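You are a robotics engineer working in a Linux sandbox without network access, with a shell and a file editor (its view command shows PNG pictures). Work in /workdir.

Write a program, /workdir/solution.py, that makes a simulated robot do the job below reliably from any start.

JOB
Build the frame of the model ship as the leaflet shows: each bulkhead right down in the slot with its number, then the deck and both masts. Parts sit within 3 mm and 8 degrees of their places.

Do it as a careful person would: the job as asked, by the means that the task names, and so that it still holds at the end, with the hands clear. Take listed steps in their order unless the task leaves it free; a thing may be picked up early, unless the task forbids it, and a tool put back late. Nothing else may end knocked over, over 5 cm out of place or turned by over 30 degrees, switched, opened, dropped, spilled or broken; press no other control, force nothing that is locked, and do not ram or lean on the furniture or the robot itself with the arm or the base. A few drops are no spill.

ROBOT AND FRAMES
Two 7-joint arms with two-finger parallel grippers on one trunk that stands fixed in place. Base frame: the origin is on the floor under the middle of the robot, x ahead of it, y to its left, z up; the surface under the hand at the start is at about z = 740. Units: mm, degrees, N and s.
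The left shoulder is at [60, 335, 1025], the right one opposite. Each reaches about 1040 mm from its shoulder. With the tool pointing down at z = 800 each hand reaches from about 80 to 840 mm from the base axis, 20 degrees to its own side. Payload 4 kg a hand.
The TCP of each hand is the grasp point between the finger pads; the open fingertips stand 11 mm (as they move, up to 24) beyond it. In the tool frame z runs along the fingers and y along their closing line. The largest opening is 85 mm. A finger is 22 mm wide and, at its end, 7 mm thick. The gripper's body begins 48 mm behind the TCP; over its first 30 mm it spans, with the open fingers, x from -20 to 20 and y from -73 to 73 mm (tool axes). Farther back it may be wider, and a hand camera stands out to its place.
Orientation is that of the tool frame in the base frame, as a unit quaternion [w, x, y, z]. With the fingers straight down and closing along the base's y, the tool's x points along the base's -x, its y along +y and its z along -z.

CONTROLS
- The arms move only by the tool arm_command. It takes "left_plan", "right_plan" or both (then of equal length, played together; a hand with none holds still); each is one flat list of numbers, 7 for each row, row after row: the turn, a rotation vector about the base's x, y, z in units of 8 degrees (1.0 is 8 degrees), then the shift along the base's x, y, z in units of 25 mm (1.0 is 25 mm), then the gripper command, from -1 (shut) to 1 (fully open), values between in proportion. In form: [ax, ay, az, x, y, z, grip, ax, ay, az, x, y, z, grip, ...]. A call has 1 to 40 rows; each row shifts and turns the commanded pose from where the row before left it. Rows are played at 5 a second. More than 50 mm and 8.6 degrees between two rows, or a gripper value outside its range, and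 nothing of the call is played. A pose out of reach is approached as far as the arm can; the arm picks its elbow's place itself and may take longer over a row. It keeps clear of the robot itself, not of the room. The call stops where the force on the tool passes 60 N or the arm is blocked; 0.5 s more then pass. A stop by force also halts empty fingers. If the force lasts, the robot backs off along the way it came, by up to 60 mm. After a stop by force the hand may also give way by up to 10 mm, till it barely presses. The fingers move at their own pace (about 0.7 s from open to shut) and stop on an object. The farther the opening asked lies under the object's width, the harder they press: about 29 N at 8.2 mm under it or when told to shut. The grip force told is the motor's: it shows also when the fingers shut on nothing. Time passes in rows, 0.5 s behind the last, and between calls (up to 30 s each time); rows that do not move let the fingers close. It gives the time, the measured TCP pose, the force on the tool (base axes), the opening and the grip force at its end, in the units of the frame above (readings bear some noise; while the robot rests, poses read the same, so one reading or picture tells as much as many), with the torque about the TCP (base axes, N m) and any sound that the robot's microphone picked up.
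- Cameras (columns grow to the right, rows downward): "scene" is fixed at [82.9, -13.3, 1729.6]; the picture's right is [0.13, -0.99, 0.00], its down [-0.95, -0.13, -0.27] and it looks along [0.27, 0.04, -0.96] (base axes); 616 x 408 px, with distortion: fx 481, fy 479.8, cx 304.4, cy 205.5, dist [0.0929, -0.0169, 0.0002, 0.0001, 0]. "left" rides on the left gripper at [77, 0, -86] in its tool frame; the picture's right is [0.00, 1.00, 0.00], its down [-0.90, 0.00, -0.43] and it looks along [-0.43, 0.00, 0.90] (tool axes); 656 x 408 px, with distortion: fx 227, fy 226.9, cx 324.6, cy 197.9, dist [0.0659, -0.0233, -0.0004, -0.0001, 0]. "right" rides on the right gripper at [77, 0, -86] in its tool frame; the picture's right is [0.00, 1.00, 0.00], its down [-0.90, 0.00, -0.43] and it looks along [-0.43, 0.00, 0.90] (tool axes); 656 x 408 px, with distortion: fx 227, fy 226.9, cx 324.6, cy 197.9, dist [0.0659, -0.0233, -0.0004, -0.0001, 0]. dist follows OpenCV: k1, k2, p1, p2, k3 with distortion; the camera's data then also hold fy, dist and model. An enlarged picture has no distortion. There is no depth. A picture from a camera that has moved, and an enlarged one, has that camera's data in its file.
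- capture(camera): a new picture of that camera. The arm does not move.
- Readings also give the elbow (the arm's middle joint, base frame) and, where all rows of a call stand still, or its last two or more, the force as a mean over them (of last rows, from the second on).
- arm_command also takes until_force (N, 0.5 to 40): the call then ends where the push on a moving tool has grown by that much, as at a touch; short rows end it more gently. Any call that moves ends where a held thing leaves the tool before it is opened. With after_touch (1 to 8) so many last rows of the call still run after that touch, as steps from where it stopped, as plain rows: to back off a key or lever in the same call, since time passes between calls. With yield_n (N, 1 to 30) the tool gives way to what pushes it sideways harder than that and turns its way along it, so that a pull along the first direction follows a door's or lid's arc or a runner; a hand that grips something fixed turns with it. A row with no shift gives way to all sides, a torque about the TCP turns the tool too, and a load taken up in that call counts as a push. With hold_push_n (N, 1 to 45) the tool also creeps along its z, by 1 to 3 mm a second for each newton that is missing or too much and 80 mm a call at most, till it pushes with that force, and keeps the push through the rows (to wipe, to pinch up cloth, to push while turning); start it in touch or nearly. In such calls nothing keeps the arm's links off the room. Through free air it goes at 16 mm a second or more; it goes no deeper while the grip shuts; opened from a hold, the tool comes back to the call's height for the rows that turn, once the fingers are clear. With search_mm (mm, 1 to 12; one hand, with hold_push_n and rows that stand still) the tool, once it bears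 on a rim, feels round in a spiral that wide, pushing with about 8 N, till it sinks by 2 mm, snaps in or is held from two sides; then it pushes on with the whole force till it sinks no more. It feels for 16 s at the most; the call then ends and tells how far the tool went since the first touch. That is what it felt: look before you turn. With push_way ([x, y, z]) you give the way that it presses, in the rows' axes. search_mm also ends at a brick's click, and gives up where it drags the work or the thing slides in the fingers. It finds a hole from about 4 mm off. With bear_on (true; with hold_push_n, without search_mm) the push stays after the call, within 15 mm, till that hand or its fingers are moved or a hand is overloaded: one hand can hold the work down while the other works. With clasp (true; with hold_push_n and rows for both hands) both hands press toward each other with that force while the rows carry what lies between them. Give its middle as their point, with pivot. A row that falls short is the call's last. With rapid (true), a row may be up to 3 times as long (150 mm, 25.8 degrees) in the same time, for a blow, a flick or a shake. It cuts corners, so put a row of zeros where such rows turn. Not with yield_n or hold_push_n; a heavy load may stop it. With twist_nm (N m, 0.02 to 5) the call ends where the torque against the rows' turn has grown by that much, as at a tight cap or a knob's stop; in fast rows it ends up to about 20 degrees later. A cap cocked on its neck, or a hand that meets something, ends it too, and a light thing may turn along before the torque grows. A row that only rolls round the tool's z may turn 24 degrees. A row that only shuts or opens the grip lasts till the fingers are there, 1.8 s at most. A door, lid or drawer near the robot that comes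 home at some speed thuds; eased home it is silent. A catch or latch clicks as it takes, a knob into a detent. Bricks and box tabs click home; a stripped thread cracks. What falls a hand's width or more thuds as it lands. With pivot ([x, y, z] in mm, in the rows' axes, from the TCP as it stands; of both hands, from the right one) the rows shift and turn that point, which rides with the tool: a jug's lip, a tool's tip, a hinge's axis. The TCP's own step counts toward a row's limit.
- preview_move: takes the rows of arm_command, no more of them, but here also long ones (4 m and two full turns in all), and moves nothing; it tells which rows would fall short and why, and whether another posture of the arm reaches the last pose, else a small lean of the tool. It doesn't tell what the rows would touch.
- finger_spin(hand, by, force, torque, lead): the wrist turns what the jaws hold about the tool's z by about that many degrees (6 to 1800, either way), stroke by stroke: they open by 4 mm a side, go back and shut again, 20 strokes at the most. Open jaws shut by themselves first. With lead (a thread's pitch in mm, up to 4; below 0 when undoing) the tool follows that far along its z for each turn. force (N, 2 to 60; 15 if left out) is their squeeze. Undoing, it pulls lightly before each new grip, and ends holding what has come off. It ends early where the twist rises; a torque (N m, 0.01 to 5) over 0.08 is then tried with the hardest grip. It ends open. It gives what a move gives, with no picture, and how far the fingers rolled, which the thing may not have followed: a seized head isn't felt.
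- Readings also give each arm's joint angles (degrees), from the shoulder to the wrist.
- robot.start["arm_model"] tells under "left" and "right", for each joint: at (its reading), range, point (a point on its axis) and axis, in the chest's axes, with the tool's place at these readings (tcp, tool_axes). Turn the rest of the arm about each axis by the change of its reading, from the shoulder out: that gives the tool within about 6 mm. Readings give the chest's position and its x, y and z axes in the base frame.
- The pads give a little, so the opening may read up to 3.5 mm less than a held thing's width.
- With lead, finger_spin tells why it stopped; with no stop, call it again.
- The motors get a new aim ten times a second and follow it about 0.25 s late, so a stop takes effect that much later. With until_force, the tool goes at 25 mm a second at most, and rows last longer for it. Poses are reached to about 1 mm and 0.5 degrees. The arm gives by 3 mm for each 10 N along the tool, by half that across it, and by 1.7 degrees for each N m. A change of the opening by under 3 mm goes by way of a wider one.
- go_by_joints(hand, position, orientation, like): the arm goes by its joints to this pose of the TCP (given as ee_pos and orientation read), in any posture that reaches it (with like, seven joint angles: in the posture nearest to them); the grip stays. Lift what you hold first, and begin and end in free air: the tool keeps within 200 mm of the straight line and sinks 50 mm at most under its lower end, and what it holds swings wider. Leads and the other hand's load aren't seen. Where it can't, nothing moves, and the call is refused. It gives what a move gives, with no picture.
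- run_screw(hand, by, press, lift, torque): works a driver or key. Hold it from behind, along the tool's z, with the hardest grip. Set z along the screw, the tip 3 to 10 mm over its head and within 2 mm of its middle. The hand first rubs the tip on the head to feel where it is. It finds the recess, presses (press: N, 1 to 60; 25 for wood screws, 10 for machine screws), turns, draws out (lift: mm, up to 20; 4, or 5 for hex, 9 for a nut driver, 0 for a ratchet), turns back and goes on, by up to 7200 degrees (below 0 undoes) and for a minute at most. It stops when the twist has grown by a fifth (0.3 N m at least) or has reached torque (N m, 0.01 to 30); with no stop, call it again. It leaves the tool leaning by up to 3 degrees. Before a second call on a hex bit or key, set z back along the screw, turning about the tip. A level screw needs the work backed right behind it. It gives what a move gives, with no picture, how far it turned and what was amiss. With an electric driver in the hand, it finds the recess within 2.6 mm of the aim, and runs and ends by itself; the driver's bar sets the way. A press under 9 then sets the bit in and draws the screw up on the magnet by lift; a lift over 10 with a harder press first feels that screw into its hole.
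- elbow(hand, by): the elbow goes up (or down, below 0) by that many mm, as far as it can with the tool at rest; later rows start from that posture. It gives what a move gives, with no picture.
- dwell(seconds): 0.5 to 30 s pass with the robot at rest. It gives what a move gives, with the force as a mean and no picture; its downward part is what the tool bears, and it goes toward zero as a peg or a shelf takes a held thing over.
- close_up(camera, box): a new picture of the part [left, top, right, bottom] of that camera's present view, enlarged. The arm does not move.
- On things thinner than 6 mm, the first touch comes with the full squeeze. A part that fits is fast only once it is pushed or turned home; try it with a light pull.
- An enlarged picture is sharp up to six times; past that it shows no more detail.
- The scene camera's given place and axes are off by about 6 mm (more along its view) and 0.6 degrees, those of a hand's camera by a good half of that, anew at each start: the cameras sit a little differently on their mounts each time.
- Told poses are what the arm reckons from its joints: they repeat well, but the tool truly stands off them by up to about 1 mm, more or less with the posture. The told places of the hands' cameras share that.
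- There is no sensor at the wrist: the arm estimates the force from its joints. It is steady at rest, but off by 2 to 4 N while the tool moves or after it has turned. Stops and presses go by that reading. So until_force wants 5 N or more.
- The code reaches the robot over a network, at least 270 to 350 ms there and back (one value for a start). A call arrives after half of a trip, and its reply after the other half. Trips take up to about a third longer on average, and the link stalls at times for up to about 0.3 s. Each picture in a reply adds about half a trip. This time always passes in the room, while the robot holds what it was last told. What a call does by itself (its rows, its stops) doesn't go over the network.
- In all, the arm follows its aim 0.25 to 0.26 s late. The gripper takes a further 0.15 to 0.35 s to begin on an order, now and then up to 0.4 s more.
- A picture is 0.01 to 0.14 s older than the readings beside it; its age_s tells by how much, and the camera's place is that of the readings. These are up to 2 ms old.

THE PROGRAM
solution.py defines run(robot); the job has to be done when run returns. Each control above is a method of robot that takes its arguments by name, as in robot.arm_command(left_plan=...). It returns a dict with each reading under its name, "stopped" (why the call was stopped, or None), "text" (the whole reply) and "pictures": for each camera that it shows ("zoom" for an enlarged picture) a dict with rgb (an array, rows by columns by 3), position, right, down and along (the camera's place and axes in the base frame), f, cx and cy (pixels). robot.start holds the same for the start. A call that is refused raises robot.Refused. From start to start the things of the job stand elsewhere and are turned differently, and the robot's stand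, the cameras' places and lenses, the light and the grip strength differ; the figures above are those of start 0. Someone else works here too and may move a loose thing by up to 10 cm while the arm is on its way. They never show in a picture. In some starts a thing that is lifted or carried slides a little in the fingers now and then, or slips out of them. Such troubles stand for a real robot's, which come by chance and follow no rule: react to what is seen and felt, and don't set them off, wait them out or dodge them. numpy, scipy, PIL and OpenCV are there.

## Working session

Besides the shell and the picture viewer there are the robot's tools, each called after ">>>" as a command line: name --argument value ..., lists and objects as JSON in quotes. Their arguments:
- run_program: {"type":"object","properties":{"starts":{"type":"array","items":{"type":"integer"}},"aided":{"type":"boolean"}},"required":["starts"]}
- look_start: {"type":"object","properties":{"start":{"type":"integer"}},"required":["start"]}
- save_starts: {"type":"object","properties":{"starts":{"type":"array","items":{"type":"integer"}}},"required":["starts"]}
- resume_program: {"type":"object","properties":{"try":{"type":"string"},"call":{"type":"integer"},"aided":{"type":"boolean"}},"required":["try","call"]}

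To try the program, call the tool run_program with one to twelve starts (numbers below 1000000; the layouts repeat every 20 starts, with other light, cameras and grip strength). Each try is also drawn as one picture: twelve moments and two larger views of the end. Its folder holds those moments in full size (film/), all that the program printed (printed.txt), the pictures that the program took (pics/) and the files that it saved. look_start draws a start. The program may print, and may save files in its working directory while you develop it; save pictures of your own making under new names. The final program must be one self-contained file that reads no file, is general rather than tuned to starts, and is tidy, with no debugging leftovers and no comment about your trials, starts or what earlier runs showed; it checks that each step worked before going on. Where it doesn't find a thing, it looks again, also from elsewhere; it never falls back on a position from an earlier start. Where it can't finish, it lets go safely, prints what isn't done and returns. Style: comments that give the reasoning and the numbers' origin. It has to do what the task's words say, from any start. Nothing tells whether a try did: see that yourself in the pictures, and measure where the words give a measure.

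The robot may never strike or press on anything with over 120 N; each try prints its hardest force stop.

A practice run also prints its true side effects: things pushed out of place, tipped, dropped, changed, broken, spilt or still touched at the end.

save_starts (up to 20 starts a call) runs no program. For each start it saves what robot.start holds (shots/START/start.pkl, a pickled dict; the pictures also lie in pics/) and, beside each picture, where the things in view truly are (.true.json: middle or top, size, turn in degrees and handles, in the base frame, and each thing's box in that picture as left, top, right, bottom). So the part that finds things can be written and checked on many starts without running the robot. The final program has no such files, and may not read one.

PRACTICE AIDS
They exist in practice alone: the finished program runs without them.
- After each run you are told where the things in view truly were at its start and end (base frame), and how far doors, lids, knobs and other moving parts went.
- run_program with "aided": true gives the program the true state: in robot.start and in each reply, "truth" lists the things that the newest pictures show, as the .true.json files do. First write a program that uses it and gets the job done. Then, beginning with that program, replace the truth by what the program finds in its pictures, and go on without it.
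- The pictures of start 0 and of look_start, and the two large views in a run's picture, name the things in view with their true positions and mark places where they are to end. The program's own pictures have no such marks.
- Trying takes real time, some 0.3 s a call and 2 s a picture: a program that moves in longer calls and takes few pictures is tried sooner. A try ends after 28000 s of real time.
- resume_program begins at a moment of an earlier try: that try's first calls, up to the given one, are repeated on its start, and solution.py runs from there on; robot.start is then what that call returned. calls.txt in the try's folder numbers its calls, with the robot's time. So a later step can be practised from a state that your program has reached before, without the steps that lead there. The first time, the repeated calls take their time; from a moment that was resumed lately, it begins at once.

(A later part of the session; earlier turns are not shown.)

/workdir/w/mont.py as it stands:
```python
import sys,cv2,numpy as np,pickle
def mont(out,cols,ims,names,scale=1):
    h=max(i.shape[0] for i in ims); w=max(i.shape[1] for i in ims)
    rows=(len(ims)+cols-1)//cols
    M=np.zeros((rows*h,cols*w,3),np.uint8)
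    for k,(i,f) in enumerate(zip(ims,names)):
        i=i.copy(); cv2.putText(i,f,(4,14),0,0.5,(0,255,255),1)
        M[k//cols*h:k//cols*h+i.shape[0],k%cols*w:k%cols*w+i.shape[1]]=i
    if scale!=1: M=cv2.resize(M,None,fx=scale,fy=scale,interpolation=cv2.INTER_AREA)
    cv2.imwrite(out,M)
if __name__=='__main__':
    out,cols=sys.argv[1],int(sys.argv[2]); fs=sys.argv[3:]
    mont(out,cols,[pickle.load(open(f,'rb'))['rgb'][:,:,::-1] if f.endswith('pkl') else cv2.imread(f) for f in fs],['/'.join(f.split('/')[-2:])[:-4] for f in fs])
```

```bash
cd /workdir; cat w/src/3_see.py w/src/4_hand.py
```

```text
# ---------------------------------------------------------------------------------------------
# Seeing
# ---------------------------------------------------------------------------------------------

DIRECTIONS = 12  # edge directions told apart in a search, 15 degrees each
RANDOM = np.random.default_rng(0)


def sample(image, u, v):
    return cv2.remap(image, np.float32(u), np.float32(v), cv2.INTER_LINEAR)


def camera_pose(picture):
    return pose(picture["position"], turn_of(np.array([picture[key] for key in ("right", "down", "along")]).T))


class Mount:
    """How a camera truly sits, relative to its told place."""

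    def __init__(self):
        self.T = np.eye(4)


class View:
    """An enlarged (so undistorted) picture, its camera's pose and its colour gradients."""

    def __init__(self, picture, mount, hands):
        self.T = self.told = camera_pose(picture)
        self.mount, self.hands, self.f = mount, hands, picture["f"]
        self.K = np.array([[self.f, 0, picture["cx"]], [0, self.f, picture["cy"]], [0, 0, 1]])
        self.rgb = np.asarray(picture["rgb"])
        self.height, self.width = self.rgb.shape[:2]
        # Relative to the brightness around it, an edge is as strong in shade as in light; the 25
        # keeps grain in the darkest parts from counting.
        level = cv2.GaussianBlur(np.float32(self.rgb), (0, 0), 1) + 25
        around = cv2.GaussianBlur(level, (0, 0), 6)
        du, dv = (cv2.Sobel(level, cv2.CV_32F, *order) / 8 / around for order in ((1, 0), (0, 1)))
        self.tensor = np.dstack([(du * du).sum(2), (du * dv).sum(2), (dv * dv).sum(2)])
        self.green = level[..., 1] > 1.16 * level[..., 0]
        self.maps = {}

    @property
    def camera(self):
        return self.T @ self.mount.T

    def project(self, points):
        image = apply(inv(self.camera), points) @ self.K.T
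        depth = np.maximum(image[..., 2], 1e-3)
        return image[..., :2] / depth[..., None], depth

    def within(self, u, v, margin=3):
        return (u > margin) & (v > margin) & (u < self.width - 1 - margin) & (v < self.height - 1 - margin)

    def rays(self, pixels):
        """Rays of depth 1 through these pixels, in the base's axes."""
        return np.c_[pixels, np.ones(len(pixels))] @ inv(self.K).T @ self.camera[:3, :3].T

    def depth_map(self, things):
        """Depth of the nearest of these things or of the hands, for every fourth pixel."""
        v, u = np.mgrid[0:self.height:4, 0:self.width:4] + 1.5
        rays = self.rays(np.c_[u.ravel(), v.ravel()])
        return first_hit([*things, *self.hands], self.camera[:3, 3], rays).reshape(u.shape)

    def edge_maps(self, shrink):
        """Per direction, how near each cell of shrink x shrink pixels is to an edge (at most 1)."""
        if shrink not in self.maps:
            uu, uv, vv = np.moveaxis(self.tensor, 2, 0)
            across = np.arctan2(2 * uv, uu - vv) / 2
            slope = np.sqrt(np.hypot(uu - vv, 2 * uv))
            v, u = np.indices(slope.shape)
            ridge = np.ones(slope.shape, bool)
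            for s in (1, -1):
                ridge &= slope >= sample(slope, u + s * np.cos(across), v + s * np.sin(across))
            mat = cv2.erode(np.uint8(self.green), np.ones((5, 5), np.uint8))
            strength = trust(slope) * ridge * (1 - mat)
            small = lambda image: cv2.resize(np.float32(image), None, fx=1 / shrink, fy=1 / shrink,
                                             interpolation=cv2.INTER_AREA)
            bare = cv2.erode(small(mat), np.ones((3, 3), np.uint8))
            maps = []
            for k in range(DIRECTIONS):
                off = np.cos(across - k * np.pi / DIRECTIONS)
                lines = small(strength * np.exp(-(off / 0.35) ** 2)) * shrink
                # A blur of 1 cell leaves 0.4 of a line's height. Clutter matches everything,
                # so the wider mean is taken off; no edge of a piece lies on the bare mat.
                near = np.minimum(cv2.GaussianBlur(lines, (0, 0), 1) / 0.4, 1)
                maps.append(near - 0.5 * cv2.GaussianBlur(near, (0, 0), 4) - 0.3 * bare)
            self.maps[shrink] = np.array(maps)
        return self.maps[shrink]


def trust(slope):
    """0 for grain and wood figure, 1 for a clear edge (a step of some 10 % in brightness)."""
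    return np.clip((slope - 0.012) / 0.04, 0, 1)


class Outline:
    """The visible edge points of a thing in a view, with the picture's edges beside each."""

    def __init__(self, thing, view, others, reach):
        camera = view.camera
        eye = camera[:3, 3]
        points = apply(thing.T, thing.points)
        pixels, depth = view.project(points)
        weight = thing.showing(apply(inv(thing.T), eye)) * view.within(*pixels.T)
        keep = np.flatnonzero(weight)
        rays = points[keep] - eye
        keep = keep[first_hit({thing, *others, *view.hands}, eye, rays) > 1 - 0.7 / norm(rays, axis=1)]
        points, self.pixels, depth = points[keep], pixels[keep], depth[keep]
        # Each point is matched only across its edge: along the normal of the plane through the
        # edge and the eye. Distances are in mm along that normal.
        rays = points - eye
        normal = np.cross(rays / norm(rays, axis=1)[:, None], thing.tangents[keep] @ thing.T[:3, :3].T)
        seen_length = norm(normal, axis=1) + 1e-9
        normal /= seen_length[:, None]
        self.weight = weight[keep] * thing.lengths[keep] * seen_length
        own, seen = normal @ thing.T[:3, :3], normal @ camera[:3, :3]
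        self.by_thing = np.c_[own, np.radians(np.cross(thing.points[keep], own))]
        self.by_camera = -np.c_[seen, np.radians(np.cross(apply(inv(camera), points), seen))]
        flat = norm(seen[:, :2], axis=1)
        self.across, self.pixel = seen[:, :2] / flat[:, None], flat * depth / view.f
        self.thing, self.view, self.keep = thing, view, keep
        self.offsets = self.strengths = np.zeros((0, 1))
        if len(keep):
            self.find_edges(reach)

    def find_edges(self, reach):
        count = int(np.clip(reach / np.median(self.pixel), 3, 60)) + 1
        steps = np.arange(-count, count + 1)
        (u, v), (a, b) = self.pixels.T[..., None], self.across.T[..., None]
        uu, uv, vv = np.moveaxis(sample(self.view.tensor, u + a * steps, v + b * steps), 2, 0)
        power = np.maximum(uu * a * a + 2 * uv * a * b + vv * b * b, 0)
        slope = np.sqrt(power)
        before, here, after = slope[:, :-2], slope[:, 1:-1], slope[:, 2:]
        # An edge counts if it runs within about 25 degrees of the model's.
        parallel = np.clip((power / (uu + vv + 1e-9) - 0.75) / 0.15, 0, 1)[:, 1:-1]
        self.strengths = trust(here) * parallel * ((here > before) & (here >= after))
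        fraction = np.clip((after - before) / (2 * (2 * here - before - after) + 1e-9), -0.5, 0.5)
        self.offsets = (steps[1:-1] + fraction) * self.pixel[:, None]

    def support(self, moved, tolerance):
        """How much each picture edge speaks for its point, once that has moved by so much."""
        tolerance = np.maximum(tolerance, 0.8 * self.pixel)[:, None]
        return self.strengths * np.exp(-0.5 * ((self.offsets - np.c_[moved]) / tolerance) ** 2)


def agreement(thing, views, others, tolerance=0.5):
    """The share of a thing's visible edges that the pictures bear out."""
    outlines = [Outline(thing, view, others, 3 * tolerance) for view in views]
    found = sum(o.weight @ np.minimum(2 * o.support(0, tolerance).max(1), 1) for o in outlines)
    return found / (sum(o.weight.sum() for o in outlines) + 20)


def fit(free, views, others, tolerance=2.0):
    """Moves things, views and mounts until the things' edges lie on those of the pictures.

    free tells for each of them how far it is likely to be off (three shifts, three turns, in its
    own axes). Each point is drawn to all edges near it, and the circle narrows step by step.
    """
    # The told pose of a hand is good to about 1 mm; its turn repeats much better than that.
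    free = {**{view: (0.5, 0.5, 0.5, 0.1, 0.1, 0.1) for view in views}, **free}
    columns = {item: slice(6 * i, 6 * i + 6) for i, item in enumerate(free)}
    for view in views:
        view.T = view.told
    origin = {item: item.T for item in free}
    prior = 1 / np.concatenate(list(free.values())) ** 2.0
    total = np.zeros(len(prior))
    for circle_mm in np.geomspace(tolerance, 0.3, 5):
        outlines = [Outline(thing, view, others, 3 * circle_mm)
                    for thing in free if isinstance(thing, Thing) for view in views]
        slopes = [np.zeros((len(o.weight), len(prior))) for o in outlines]
        for o, J in zip(outlines, slopes):
            J[:, columns[o.thing]] = o.by_thing
            for item in {o.view, o.view.mount} & set(free):
                J[:, columns[item]] = o.by_camera
        step = np.zeros(len(prior))
        for _ in range(6):
            A, b = np.diag(prior), -prior * total
            for o, J in zip(outlines, slopes):
                support = o.support(J @ step, circle_mm)
                votes = support.sum(1) + 1e-9
                # Errors along an edge go together: 10 mm of it count as one reading of 0.3 mm.
                weight = o.weight / 10 * votes / (votes + 0.2) / np.maximum(0.3, 0.7 * o.pixel) ** 2
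                A += J.T @ (J * weight[:, None])
                b += J.T @ (weight * (support * o.offsets).sum(1) / votes)
            step = np.linalg.solve(A, b)
        total += step
        for item, column in columns.items():
            item.T = origin[item] @ pose(*total[column].reshape(2, 3))


def scores(thing, poses, view, hidden_beyond, tolerance):
    """How many mm of edge speak for each of many poses, less those that speak against it."""
    pick = np.random.default_rng(0).permutation(len(thing.points))[:300]
    seen = np.float32(inv(view.camera) @ poses)
    shrink = int(np.clip(round(tolerance * view.f / abs(np.median(seen[:, 2, 3]))), 1, 16))
    maps = view.edge_maps(shrink)
    points, tangents = np.float32(thing.points[pick].T), np.float32(thing.tangents[pick].T)
    lengths = np.float32(thing.lengths[pick] * len(thing.points) / len(pick) / view.f)
    result = []
    for batch in np.array_split(seen, len(seen) // 200 + 1):
        M = np.float32(view.K) @ batch[:, :3]
        u, v, depth = np.moveaxis(M[..., :3] @ points + M[..., 3:], 1, 0)
        du, dv, dz = np.moveaxis(M[..., :3] @ tangents, 1, 0)
        depth = np.maximum(depth, 1)
        u, v = u / depth, v / depth
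        du, dv = du - u * dz, dv - v * dz
        inside = view.within(u, v, shrink + 3)
        u, v = np.int32(u * inside + 0.5), np.int32(v * inside + 0.5)
        direction = np.int32(np.arctan2(dv, du) * (DIRECTIONS / np.pi) + DIRECTIONS + 0.5) % DIRECTIONS
        weight = thing.showing(inv(batch)[:, :3, 3], pick) * lengths * np.sqrt(du * du + dv * dv)
        weight *= inside & (depth < hidden_beyond[v // 4, u // 4])
        result.append((weight * (maps[direction, v // shrink, u // shrink] - 0.1)).sum(1))
    return np.concatenate(result)


def scatter(thing, poses, spread, count):
    """Random poses within +-spread (three shifts, three turns about its middle) of given ones."""
    poses = np.reshape(poses, (-1, 1, 4, 4))
    steps = RANDOM.uniform(-1, 1, (len(poses), count, 6)) * spread
    return poses @ pose(steps[..., :3] + thing.middle, steps[..., 3:]) @ pose(-thing.middle)


def search(thing, guesses, freedom, views, others, tolerance):
    """Sets the thing to the pose that matches best. The most promising guesses each climb to their
    own best pose (along the axes marked in freedom) while the match is made ever stricter."""
    others = [other for other in others if other is not thing]
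    depths = [view.depth_map(others) + 3 for view in views]

    def rate(poses, strictness):
        return sum(scores(thing, poses.reshape(-1, 4, 4), view, depth, strictness)
                   for view, depth in zip(views, depths)).reshape(poses.shape[:-2])

    guesses = np.reshape(guesses, (-1, 4, 4))
    rating = rate(guesses, tolerance)
    unit = np.repeat([1, np.degrees(1.5 / thing.radius)], 3) * (np.array(freedom) > 0)
    climbers = int(np.clip(len(guesses) / 100, 20, 600))
    for strictness, count in zip(np.geomspace(tolerance, 0.7, 8), np.geomspace(climbers, 5, 8)):
        guesses = guesses[np.argsort(-rating)[:int(count)]]
        brood = np.concatenate([guesses[:, None], scatter(thing, guesses, unit * strictness, 24)], 1)
        rating = rate(brood, strictness)
        guesses, rating = brood[np.arange(len(brood)), rating.argmax(1)], rating.max(1)
    thing.T = guesses[rating.argmax()]
    return rating.max()


# ---------------------------------------------------------------------------------------------
# The hands
# ---------------------------------------------------------------------------------------------

class Setback(Exception):
    """A step did not work out; the piece in question is taken up afresh."""


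class Hand:
    def __init__(self, robot, name, readings):
        self.robot, self.name, self.readings = robot, name, readings
        self.side = 1 if name == "left" else -1
        self.other = None
        self.aim, self.opening = self.T, self.width
        self.piece = self.grip = self.hold = None  # hold: the piece's pose in tool axes
        self.lens = robot.start["pictures"][name]
        self.camera, self.mount = inv(self.T) @ camera_pose(self.lens), Mount()

    @property
    def T(self):
        w, x, y, z = self.readings[self.name + "_orientation"]
        turn = np.degrees(Rotation.from_quat([x, y, z, w]).as_rotvec())
        return pose(self.readings[self.name + "_ee_pos"], turn)

    @property
    def width(self):
        return self.readings[self.name + "_grip_width"]

    def upright(self, x, y, z, heading=0):
        return at(x, y, z) @ turned(z=self.side * heading) @ DOWN

    def heading(self, tool):
        """The tool's turn about the vertical. From the working posture the wrist can turn nearly
        all the way round in the sense counted here, but only some 25 degrees against it."""
        quat = Rotation.from_matrix((tool @ DOWN)[..., :3, :3]).as_quat()
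        return (self.side * np.degrees(2 * np.arctan2(quat[..., 2], quat[..., 3])) + 45) % 360 - 45

    def strain(self, tool):
        """How awkward tool poses are: leaning, far round, or on the other hand's side."""
        lean, heading = np.degrees(np.arccos(np.clip(-tool[..., 2, 2], -1, 1))), self.heading(tool)
        cost = lean + abs(heading) / 8 + np.maximum(-self.side * tool[..., 1, 3], 0) / 4
        return np.where((lean < 62) & (heading > -20) & (heading < 290), cost, np.inf)

    def unwind(self):
        """Takes up the working posture: elbow up and out, the wrist free to turn."""
        self.move(at(z=max(0, 1120 - self.T[2, 3])) @ self.T, opening=85)
        self.readings.update(self.robot.go_by_joints(
            hand=self.name, position=[420, self.side * 260, 1120], orientation=[0, 0, 1, 0],
            like=[-25, 22, -50, 88, 17, 78, 155]))
        self.aim = self.T

    def rows(self, poses, step):
        rows, last = [], self.aim
        for tool in poses:
            turn, shift = turn_of(tool @ inv(last)), tool[:3, 3] - last[:3, 3]
            count = int(max(norm(shift) / step, norm(turn) / 8.3)) + 1
            rows += [[*(turn / count / 8), *(shift / count / 25), min(self.opening / 42.5 - 1, 1)]] * count
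            last = tool
        return np.array(rows)

    def move(self, *poses, step=45, opening=None, **feel):
        """Goes through these poses in straight lines. Tells whether it got to the last one."""
        if opening is not None:
            self.opening = opening
        rows = self.rows(poses, step)
        for first in range(0, len(rows), 40):
            plan = {self.name + "_plan": rows[first:first + 40].ravel().tolist()}
            self.readings.update(self.robot.arm_command(**plan, **feel))
            if self.readings["stopped"]:
                break
        # Rows add to the commanded pose, which isn't told. The reading stands within 1 mm of it,
        # so it only nudges the reckoning, except where the arm stopped short.
        miss = inv(poses[-1]) @ self.T
        arrived = not self.readings["stopped"] and norm(miss[:3, 3]) < 3 and norm(turn_of(miss)) < 2
        self.aim = poses[-1] @ pose(0.3 * miss[:3, 3], 0.3 * turn_of(miss)) if arrived else self.T
        if self.piece:
            self.piece.T = self.T @ self.hold
            self.check_hold()
        return arrived

    def check_hold(self):
        if self.width < 1.5:
            self.piece = None
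            raise Setback("it slipped out of the fingers")

    def fingers(self, opening):
        self.move(self.aim, opening=opening)

    def look(self, point, radius):
        """An enlarged picture of what lies within radius of the point."""
        x, y, depth = apply(inv(self.T @ self.camera), point)
        lens, depth = self.lens, max(depth, 20)
        size = np.array(np.shape(lens["rgb"])[1::-1])
        half = size / 2 * np.clip(radius * lens["f"] / depth / (size[1] / 2), 1 / 6, 1)
        middle = np.array([x, y]) * lens["f"] / depth + (lens["cx"], lens["cy"])
        middle = np.clip(middle, half, size - half)
        reply = self.robot.close_up(camera=self.name, box=[int(v) for v in (*(middle - half), *(middle + half))])
        self.readings.update(reply)
        return View(reply["pictures"]["zoom"], self.mount, [gripper(h.T, h.width) for h in (self, self.other)])
```

```bash
cd /workdir; cat w/src/5_job.py; cat w/hooks.py; cat w/dv.py
```

```text
# ---------------------------------------------------------------------------------------------
# The job
# ---------------------------------------------------------------------------------------------

TABLE = 740      # rough height of the surface; the pictures then give the true one
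SEEN = 0.62      # share of edges borne out: 0.8 or more for a right pose, under 0.5 for a wrong one
TOUCH = 8        # N; safely above the 2 to 4 N by which the force reading errs in motion
ALLOWED = 3      # mm, and in proportion 8 degrees: the job's tolerance
GOOD = 1.8       # mm; a piece that seems farther off than this is set again
CREEP = (1, 1, 0.3, 0.03, 0.03, 0.2)  # the board lies loose on the table and may shift a little


class Builder:
    def __init__(self, robot):
        readings = dict(robot.start)
        self.robot = robot
        self.hands = left, right = [Hand(robot, name, readings) for name in ("left", "right")]
        left.other, right.other = right, left
        self.board = make_board()
        # The table, and the room behind the board, where the leaflet stands leaning back.
        behind = [(-900, -99), (-900, -BOARD_THICKNESS), (72, -BOARD_THICKNESS), (206, 255), (900, 255), (900, -99)]
        self.room = Thing("room", [Plate("y", -900, 900, behind)], 1000)
        self.bulkheads = [make_bulkhead(n) for n in BULKHEADS]
        self.deck, self.masts = make_deck(), [make_mast(name) for name in MASTS]
        self.pieces = [*self.bulkheads, self.deck, *self.masts]
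        self.done = set()

    @property
    def things(self):
        return [thing for thing in (self.board, *self.pieces) if thing.T is not None]

    @property
    def resting(self):
        return [thing for thing in self.things if thing not in [hand.piece for hand in self.hands]]

    # ----- Moving about -----

    def is_free(self, tool, opening, piece, margin=0):
        """Whether a hand at this pose keeps clear of everything but the piece."""
        self.room.T = self.board.T
        shape = gripper(tool, opening, margin)
        return not any(shape.overlaps(thing) for thing in (self.room, *self.resting) if thing is not piece)

    def safe_height(self, hand, start, end, gap):
        """The TCP's height at which hand and load pass over all that stands along the way."""
        shapes = [gripper_shape(round(hand.width), 0).points]
        if hand.piece:
            shapes.append(apply(hand.hold, hand.piece.points))
        hang = max(-(shape @ tool[2, :3]).min() for shape in shapes for tool in (start, end))
        points = np.vstack([thing.cloud for thing in self.resting])
        way, to = end[:2, 3] - start[:2, 3], points[:, :2] - start[:2, 3]
        beside = norm(to - np.clip(to @ way / (way @ way + 1e-6), 0, 1)[:, None] * way, axis=1)
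        near = beside < 60 + (hand.piece.radius if hand.piece else 0)
        return points[near, 2].max(initial=self.board.T[2, 3]) + hang + gap

    def travel(self, hand, goal, opening=None):
        """Up, across and down. A load gets room enough to slide the length of a pad."""
        height = self.safe_height(hand, hand.aim, goal, 50 if hand.piece else 20)
        up, over = (at(z=max(0, height - tool[2, 3])) @ tool for tool in (hand.aim, goal))
        way = [up, over, goal]
        headings = hand.heading(up), hand.heading(over)
        if abs(headings[0] - headings[1]) > 150:  # the short way round might pass the wrist's stop
            way.insert(1, hand.upright(*(up[:3, 3] + over[:3, 3]) / 2, np.mean(headings)))
        way = [b for a, b in zip([hand.aim] + way, way) if not np.allclose(a, b, atol=0.01)] or [goal]
        if not hand.move(*way, step=40 if hand.piece else 48, opening=opening):
            raise Setback(f"the {hand.name} hand did not get to where it was sent")

    def station(self, hand, tool, opening=None):
        """Takes an empty hand to a place to look from, or as far above it as is needed."""
        lift = max(0, self.safe_height(hand, tool, tool, 25) - tool[2, 3])
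        self.travel(hand, at(z=lift) @ tool, opening)

    def park(self, hand):
        rest = self.board.T @ hand.upright(-20, hand.side * 290, 220, 45)
        if norm(rest[:3, 3] - hand.T[:3, 3]) > 10:
            self.travel(hand, rest)

    # ----- Finding things -----

    def fit_with_board(self, free, views, tolerance):
        """Fits the board along with these; whatever rests on it goes where it goes."""
        before = self.board.T
        fit({self.board: CREEP, **free}, views, self.things, tolerance)
        self.ride_along(before, free)

    def ride_along(self, before, but=()):
        for thing in self.resting:
            if thing is not self.board and thing not in but:
                thing.T = self.board.T @ inv(before) @ thing.T

    def find_board(self):
        """Searches the whole table from above, from further viewpoints if need be."""
        before = self.board.T
        for x, y, z in ((420, 260, 1120), (320, 200, 1200), (480, 330, 1200)):
            for hand in self.hands:
                hand.move(at(z=max(0, z - hand.T[2, 3])) @ hand.aim, hand.upright(x, hand.side * y, z, hand.heading(hand.T) / 2),
                          hand.upright(x, hand.side * y, z))
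            views = [hand.look((x, 0, TABLE), 1000) for hand in self.hands]
            guesses = scatter(self.board, at(500, 0, TABLE + BOARD_THICKNESS), (280, 280, 15, 0, 0, 45), 60000)
            search(self.board, guesses, (1, 1, 1, 0, 0, 1), views, [], 12)
            unsure = {view: (3, 3, 3, 0.4, 0.4, 0.4) for view in views}
            fit({self.board: (5, 5, 5, 0.03, 0.03, 1), **unsure}, views, [], 4)
            # The loose pieces hide some of the board, so less of it is asked for.
            if agreement(self.board, views, [], 1) > 0.5:
                if before is not None:
                    self.ride_along(before)
                return
        self.board.T = before
        raise Setback("the board with the keel was not found")

    def calibrate(self):
        """Finds how the cameras sit by seeing the keel from four sides with each of them, and
        tells from the same round which piece stands where: no two have the same outline."""
        views = []
        for hand in self.hands:
            s = hand.side
            stations = [(at(-60, s * 40, 140) @ turned(y=-30) @ DOWN, (0, s * 50, 50), 90),
                        (hand.upright(30, s * 60, 150), (0, s * 50, 50), 90),
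                        (hand.upright(-30, s * 60, 150, 170), (0, s * 50, 50), 90),
                        (hand.upright(-50, s * 130, 160, 90), (0, s * 70, 50), 90),
                        (hand.upright(-40, s * 268, 190, 20), (-70, s * 268, 50), 125),
                        (hand.upright(-120, s * 280, 210, 20), (-120, s * 240, 50), 125)]
            for tool, point, radius in stations:
                self.station(hand, self.board.T @ tool)
                views.append(hand.look(apply(self.board.T, point), radius))
            self.park(hand)
        # The task gives the mounts' errors as some 3 mm and 0.35 degrees.
        free = {self.board: (5, 5, 5, 0.03, 0.03, 1), **{hand.mount: (3, 3, 3, 0.4, 0.4, 0.4) for hand in self.hands}}
        for tolerance in (6, 3, 1.5):
            fit(free, views, [], tolerance)
        if agreement(self.board, views, []) < SEEN:
            raise Setback("the views of the keel do not agree")
        depths = [view.depth_map([self.board]) + 3 for view in views]
        for kind in (self.bulkheads, [self.deck], self.masts):
            stands = self.board.T @ kind[0].stands
            match = [sum(scores(piece, stands, view, depth, 0.7) for view, depth in zip(views, depths))
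                     for piece in kind]
            for piece, index in zip(kind, linear_sum_assignment(match, maximize=True)[1]):
                piece.T = stands[index]

    def locate(self, piece, views, doubt, spread):
        """Measures a piece together with the board. Where it isn't about as expected (doubt), it
        is searched for within spread. Tells whether it was made out."""
        expected = piece.T
        self.fit_with_board({piece: doubt}, views, 2)
        first, share = piece.T, agreement(piece, views, self.things)
        if share < 0.75:
            search(piece, scatter(piece, expected, spread, 20000), spread, views, self.things, 2.5)
            self.fit_with_board({piece: doubt}, views, 1)
            if agreement(piece, views, self.things) < share:
                piece.T = first
        return agreement(piece, views, self.things) > SEEN

    def see_resting(self, piece, views):
        return self.locate(piece, views, (2,) * 6, (10, 10, 10, 8, 8, 8))

    def see_held(self, hand):
        """Measures the piece in the hand. It can only have slid in the plane of the pads."""
        piece = hand.piece
        views = [h.look(piece.centre - (0, 0, 20), min(piece.radius + 25, 120)) for h in (hand.other, hand)]
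        hand.check_hold()
        across = abs(hand.hold[1, :3])
        slides = np.r_[across < 0.95, across > 0.3]
        if not self.locate(piece, views, np.where(slides, 3, 0.5), slides * np.repeat([55, 60], 3)):
            piece.T = hand.T @ hand.hold
            return False
        hand.hold = inv(hand.T) @ piece.T
        if agreement(self.board, views, self.things) < 0.5:
            raise Setback("the keel is no longer where it was")
        return True

    def inspect(self, piece):
        """Two close views of a resting piece: from the side, then from where it will be taken."""
        hand, grip = next(self.ways_to_take(piece), (None, None))
        if hand:
            tool = piece.T @ grip.T
            above = hand.upright(*tool[:3, 3] + (0, 0, 65), hand.heading(tool))
        else:
            hand = self.hands[int(piece.centre[1] < 0)]
            above = hand.upright(*piece.centre + (0, 0, 120))
        self.park(hand.other)
        views = []
        # Sideways along the fingers' closing line: toward the robot, or else to the hand's side.
        aside = min((above @ at(0, y, -25) for y in (85, -85)), key=lambda T: T[0, 3] - hand.side * T[1, 3] / 2)
        for tool in (aside, above):
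            self.station(hand, tool, 50)
            views.append(hand.look(piece.centre, min(piece.radius + 15, 120)))
        return self.see_resting(piece, views)

    def find(self, piece):
        if not self.inspect(piece):
            self.find_board()
            if not self.inspect(piece):
                raise Setback("it was not found")

    # ----- Taking and setting in -----

    def offset(self, piece):
        """The piece's pose relative to its place, for the nearest of its equal turns."""
        options = inv(self.board.T @ piece.place) @ piece.T @ piece.twins
        return options[norm(turn_of(options), axis=1).argmin()]

    def misfit(self, piece):
        """How far the piece is off its place, in mm; 8 degrees count as 3 mm."""
        offset = self.offset(piece)
        return max(norm(offset[:3, 3]), norm(apply(offset, piece.middle) - piece.middle),
                   norm(turn_of(offset)) * ALLOWED / 8)

    def seat_for(self, hand, piece, hold, width):
        """The handiest of the piece's equal poses in the ship for this hold, or None."""
        places = piece.place @ piece.twins
        tools = self.board.T @ places @ inv(hold)
        strain = hand.strain(tools)
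        for index in np.argsort(strain)[:np.isfinite(strain).sum()]:
            if self.is_free(tools[index], width, piece, -1):
                return places[index]
        return None

    def ways_to_take(self, piece):
        """Hands and grips for which there is room, the handiest first."""
        tools = piece.T @ np.array([grip.T for grip in piece.grips])
        options = [(strain + grip.rank, hand, grip, tool) for hand in self.hands
                   for strain, grip, tool in zip(hand.strain(tools), piece.grips, tools) if strain < np.inf]
        for _, hand, grip, tool in sorted(options, key=lambda option: option[0]):
            if self.is_free(tool, grip.width, piece) and all(
                    self.is_free(tool @ at(z=-back), grip.width + grip.gap, piece, 1) for back in (0, 20, 40)):
                yield hand, grip

    def take(self, piece):
        hand, grip = next(self.ways_to_take(piece), (None, None))
        if not hand:
            raise Setback("there is no room for the fingers around it")
        tool = piece.T @ grip.T
        self.park(hand.other)
        self.travel(hand, tool @ at(z=-50), grip.width + grip.gap)
        self.close_on(hand, piece, grip)
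        hand.move(at(z=45) @ hand.aim, step=15)
        return hand

    def close_on(self, hand, piece, grip):
        tool = piece.T @ grip.T
        hand.move(tool, step=5, until_force=TOUCH)
        if norm(hand.T[:3, 3] - tool[:3, 3]) > 4:
            self.let_go(hand, hand.opening)
            raise Setback("the fingers met something on the way in")
        hand.fingers(0)
        if abs(hand.width - grip.width) > 3.5:
            self.let_go(hand, grip.width + grip.gap)
            raise Setback("the fingers did not shut on it")
        hand.piece, hand.grip, hand.hold = piece, grip, inv(grip.T)

    def let_go(self, hand, opening):
        hand.piece = None
        hand.fingers(opening)
        hand.move(hand.aim @ at(z=-50), step=20)

    def set_in(self, hand):
        """Carries the held piece over its place, lines it up by sight and lowers it by touch. It is
        only let go once it is seen to be down: a piece left jammed on the rim would fall off."""
        piece, watcher, seat = hand.piece, hand.other, None
        hover = piece.entry + 7
        for _ in range(14):
            best = self.seat_for(hand, piece, hand.hold, hand.width)
            if best is None:
                raise Setback("it cannot be set in the way it is held")
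            goal = self.board.T @ best
            tool = goal @ inv(hand.hold)
            off = inv(goal) @ piece.T
            height, sideways = off[2, 3], norm(self.offset(piece)[:2, 3])
            if seat is None or norm(turn_of(off)) > 90:
                self.park(watcher)
                self.travel(hand, at(z=hover + 50) @ tool)
                beside = at(-20, piece.place[1, 3] + piece.middle[1] + watcher.side * 150, 150)
                self.station(watcher, self.board.T @ beside @ turned(x=-30 * watcher.side) @ DOWN, 10)
            elif self.misfit(piece) < ALLOWED:
                self.let_go(hand, hand.grip.width + hand.grip.gap)
                return
            elif abs(height - hover) < 4 and sideways < 2.5 and norm(turn_of(self.offset(piece))) < 2.5:
                hand.move(at(z=hover) @ tool, at(z=-5) @ tool, step=5, until_force=TOUCH)
            else:
                rise = at(z=max(0, hover - height)) @ hand.aim
                hand.move(rise, at(z=max(hover, height)) @ tool, at(z=hover) @ tool, step=20)
            seat = best
            if not self.see_held(hand) and not self.see_held(hand):
                raise Setback("it could not be made out in the hand")
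        raise Setback("it would not go down into its place")

    def put_down(self, hand, place):
        """Lowers the held piece where it was taken from, till it touches, and lets it go."""
        tool = place @ inv(hand.hold)
        self.park(hand.other)
        self.travel(hand, at(z=50) @ tool)
        hand.move(at(z=-60) @ tool, step=5, until_force=TOUCH)
        self.let_go(hand, hand.grip.width + hand.grip.gap)

    def install(self, piece):
        """Finds, takes and sets in the piece until it is seen to sit right."""
        for attempt in range(6):
            good = GOOD if attempt < 3 else ALLOWED
            try:
                self.find(piece)
                if self.misfit(piece) < good:
                    return True
                origin = piece.T
                hand = self.take(piece)
                self.set_in(hand)
                views = [h.look(piece.centre, min(piece.radius + 15, 120)) for h in self.hands]
                if self.see_resting(piece, views) and self.misfit(piece) < good:
                    return True
            except Setback as reason:
                print(f"{piece.name}: {reason}")
                for hand in self.hands:
                    if hand.piece:
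                        self.put_down(hand, origin)
        return False

    def build(self):
        for hand in self.hands:
            hand.unwind()
        self.find_board()
        self.calibrate()
        for piece in self.pieces:
            if not self.install(piece):
                return
            self.done.add(piece)
            for hand in self.hands:
                self.park(hand)


def run(robot):
    builder = Builder(robot)
    try:
        builder.build()
    except (Setback, robot.Refused) as reason:
        print(f"Stopped: {reason}")
    left = [piece.name for piece in builder.pieces if piece not in builder.done]
    print("Not done: " + ", ".join(left) if left else "The ship's frame is built.")


# ===================== DEV HOOKS =====================
import pickle as _pk, traceback as _tb, time as _tm
np.set_printoptions(precision=1,suppress=True,linewidth=200)
_S={'n':0,'b':None,'log':None,'truth':None}
def _L(*a):
    b=_S['b']; t=b.hands[0].readings.get('t') if b and hasattr(b,'hands') else 0
    print(t,*a,file=_S['log'],flush=True)
def _p6(T): return np.r_[T[:3,3],turn_of(T)]
def _rel(T):
    b=_S['b']; return T if b.board.T is None else inv(b.board.T)@T
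def _tr(piece):
    T=_S['b'].hands[0].readings.get('truth') or []
    for t in T:
        if t['name']==piece.name or (t['name']=='bulkhead' and piece.name[:4]=='bulk' and t['size'][1]==BULKHEADS[int(piece.name[-1])][0]):
            return f"TRUE d={piece.centre-t['centre']} tilt {t['tilt']} yaw {t['yaw']}"
    return ''
def _wrap(cls,name,after=None,before=None):
    f=getattr(cls,name,None)
    if f is None: return
    def g(self,*a,**k):
        if before: before(self,*a,**k)
        try: r=f(self,*a,**k)
        except Exception as e:
            _L('  EXC in',name,repr(e))
            if name=='move': after(self,None,*a,**k)
            raise
        if after: after(self,r,*a,**k)
        return r
    setattr(cls,name,g)
def _mv(h,r,*poses,**k):
    R=h.readings; T=_rel(poses[-1]); m=inv(poses[-1])@h.T
    ex=[x[:120] for x in R['text'].split('\n') if not x.startswith(('left_','right_','t:','chest','truth','left joints','right joints')) and 'as was asked' not in x and 'rows' not in x[:5]]
    _L('  mv',h.name[0],T[:3,3],'hd',int(h.heading(poses[-1])),'z',np.round(T[:3,2]*100).astype(int),'ok' if r else 'SHORT',h.T[:3,3]-poses[-1][:3,3],round(norm(turn_of(m)),1),'F',R[h.name+'_wrist_force'],'w',h.width,np.round(R[h.name+'_joint angles']).astype(int),'UF' if 'until_force' in k else '',ex or '')
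_wrap(Hand,'move',_mv)
_vi=View.__init__
def _vinit(self,picture,mount,hands):
    _vi(self,picture,mount,hands); b=_S['b']; _S['n']+=1; self.id=_S['n']
    R=b.hands[0].readings
    p=dict(picture); p['rgb']=cv2.imencode('.png',np.asarray(p['rgb']))[1]
    p.update(cam=next((h.name for h in b.hands if h.mount is mount),'scene'),state={k:v for k,v in R.items() if k not in('pictures','arm_model','truth')},truth=R.get('truth'),
             mounts={h.name:h.mount.T for h in b.hands},things={t.name:t.T for t in b.things})
    _pk.dump(p,open(f'v{self.id:03d}.pkl','wb'))
View.__init__=_vinit
def _loc(b,r,piece,views,*a,**k):
    _L('LOC',piece.name,[v.id for v in views],'OK' if r else 'FAIL','agr',[round(float(agreement(piece,[v],b.things)),2) for v in views],'brd',round(float(agreement(b.board,views,b.things)),2),'off',_p6(b.offset(piece)),'misfit',round(b.misfit(piece),1),'B',_p6(b.board.T)[[0,1,2,5]],_tr(piece))
_wrap(Builder,'locate',_loc)
for _n in('install','take','set_in','put_down','find_board','calibrate','hunt','hand_over','inspect','review','nudge'):
    _wrap(Builder,_n,before=(lambda n:lambda b,*a,**k:_L('==',n,*[getattr(x,'name','') for x in a]))(_n))
_wrap(Builder,'close_on',before=lambda b,h,p,g:_L('== close_on',h.name,'grip',_p6(g.T),g.width,g.rank))
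_wrap(Builder,'calibrate',lambda b,r:_L('CAL',_p6(b.board.T),[_p6(h.mount.T) for h in b.hands],[_rel(p.T)[:2,3].round().astype(int).tolist() for p in b.pieces]))
_wrap(Builder,'__init__',before=lambda b,r:_S.update(b=b))
_srch=search
def search(thing,guesses,*a,**k):
    t=_tm.process_time(); r=_srch(thing,guesses,*a,**k); _L('  search',thing.name,np.size(guesses)//16,round(_tm.process_time()-t,1),'s'); return r
_run=run
def run(robot):
    _S['log']=open('log.txt','w')
    try: _run(robot)
    except Exception: _L(_tb.format_exc()); print(_tb.format_exc()[-400:])
    _L('END cpu',round(_tm.process_time()),'views',_S['n'])
import sys,glob,pickle,time,numpy as np,cv2
sys.path.insert(0,'/workdir/w')
from mont import mont
src=''.join(open(f).read() for f in sorted(glob.glob('/workdir/w/src/[1-9]*.py')))
open('/workdir/w/main.py','w').write(src.rstrip()+'\n')
from main import *
import main
np.set_printoptions(precision=2,suppress=True,linewidth=160)
STARTS=[1,3,5,7,8,9,10,12,16,20]
def toolT(st,h):
    q=st[h+'_orientation']; T=np.eye(4); T[:3,:3]=Rotation.from_quat([q[1],q[2],q[3],q[0]]).as_matrix(); T[:3,3]=st[h+'_ee_pos']; return T
def load(path,mounts=None):
    p=pickle.load(open(path,'rb')); hands=[]
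    if p['rgb'].ndim<3: p['rgb']=cv2.imdecode(p['rgb'],1)
    if mounts is None:
        mounts={h:Mount() for h in('left','right','scene')}
        for h,T in p['mounts'].items(): mounts[h].T=T
    for h in('left','right'):
        hands.append(gripper(toolT(p['state'],h),p['state'][h+'_grip_width']))
    v=View(p,mounts[p['cam']],hands); v.p=p; v.name=path.split('/')[-1][:-4]; return v
def draw(v,things,others=(),scale=1,tol=0.5,hands=False):
    im=cv2.resize(v.rgb[:,:,::-1].copy(),None,fx=scale,fy=scale,interpolation=cv2.INTER_CUBIC)
    for t in list(things)+(list(v.hands) if hands else []):
        o=Outline(t,v,list(things)+list(others),1.5)
        s=o.support(0,tol).max(1) if len(o.weight) else []
        for u,k in zip(o.pixels,s):
            c=(0,255,0) if k>.25 else (0,0,255)
            cv2.circle(im,tuple(int(x) for x in((u+.5)*scale-.5)*16),14,c,-1,cv2.LINE_AA,4)
    return im
def truth(v,name,w=None):
    l=[t for t in v.p['truth'] if t['name']==name and (w is None or w in t['size'][1:2])]
    return l[0] if l else None
def mounts(s):
    cal=pickle.load(open('/workdir/w/cal.pkl','rb')); M={h:Mount() for h in('left','right','scene')}
    for h in M: M[h].T=cal[s][1][h]
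    return M,cal[s][0]
```

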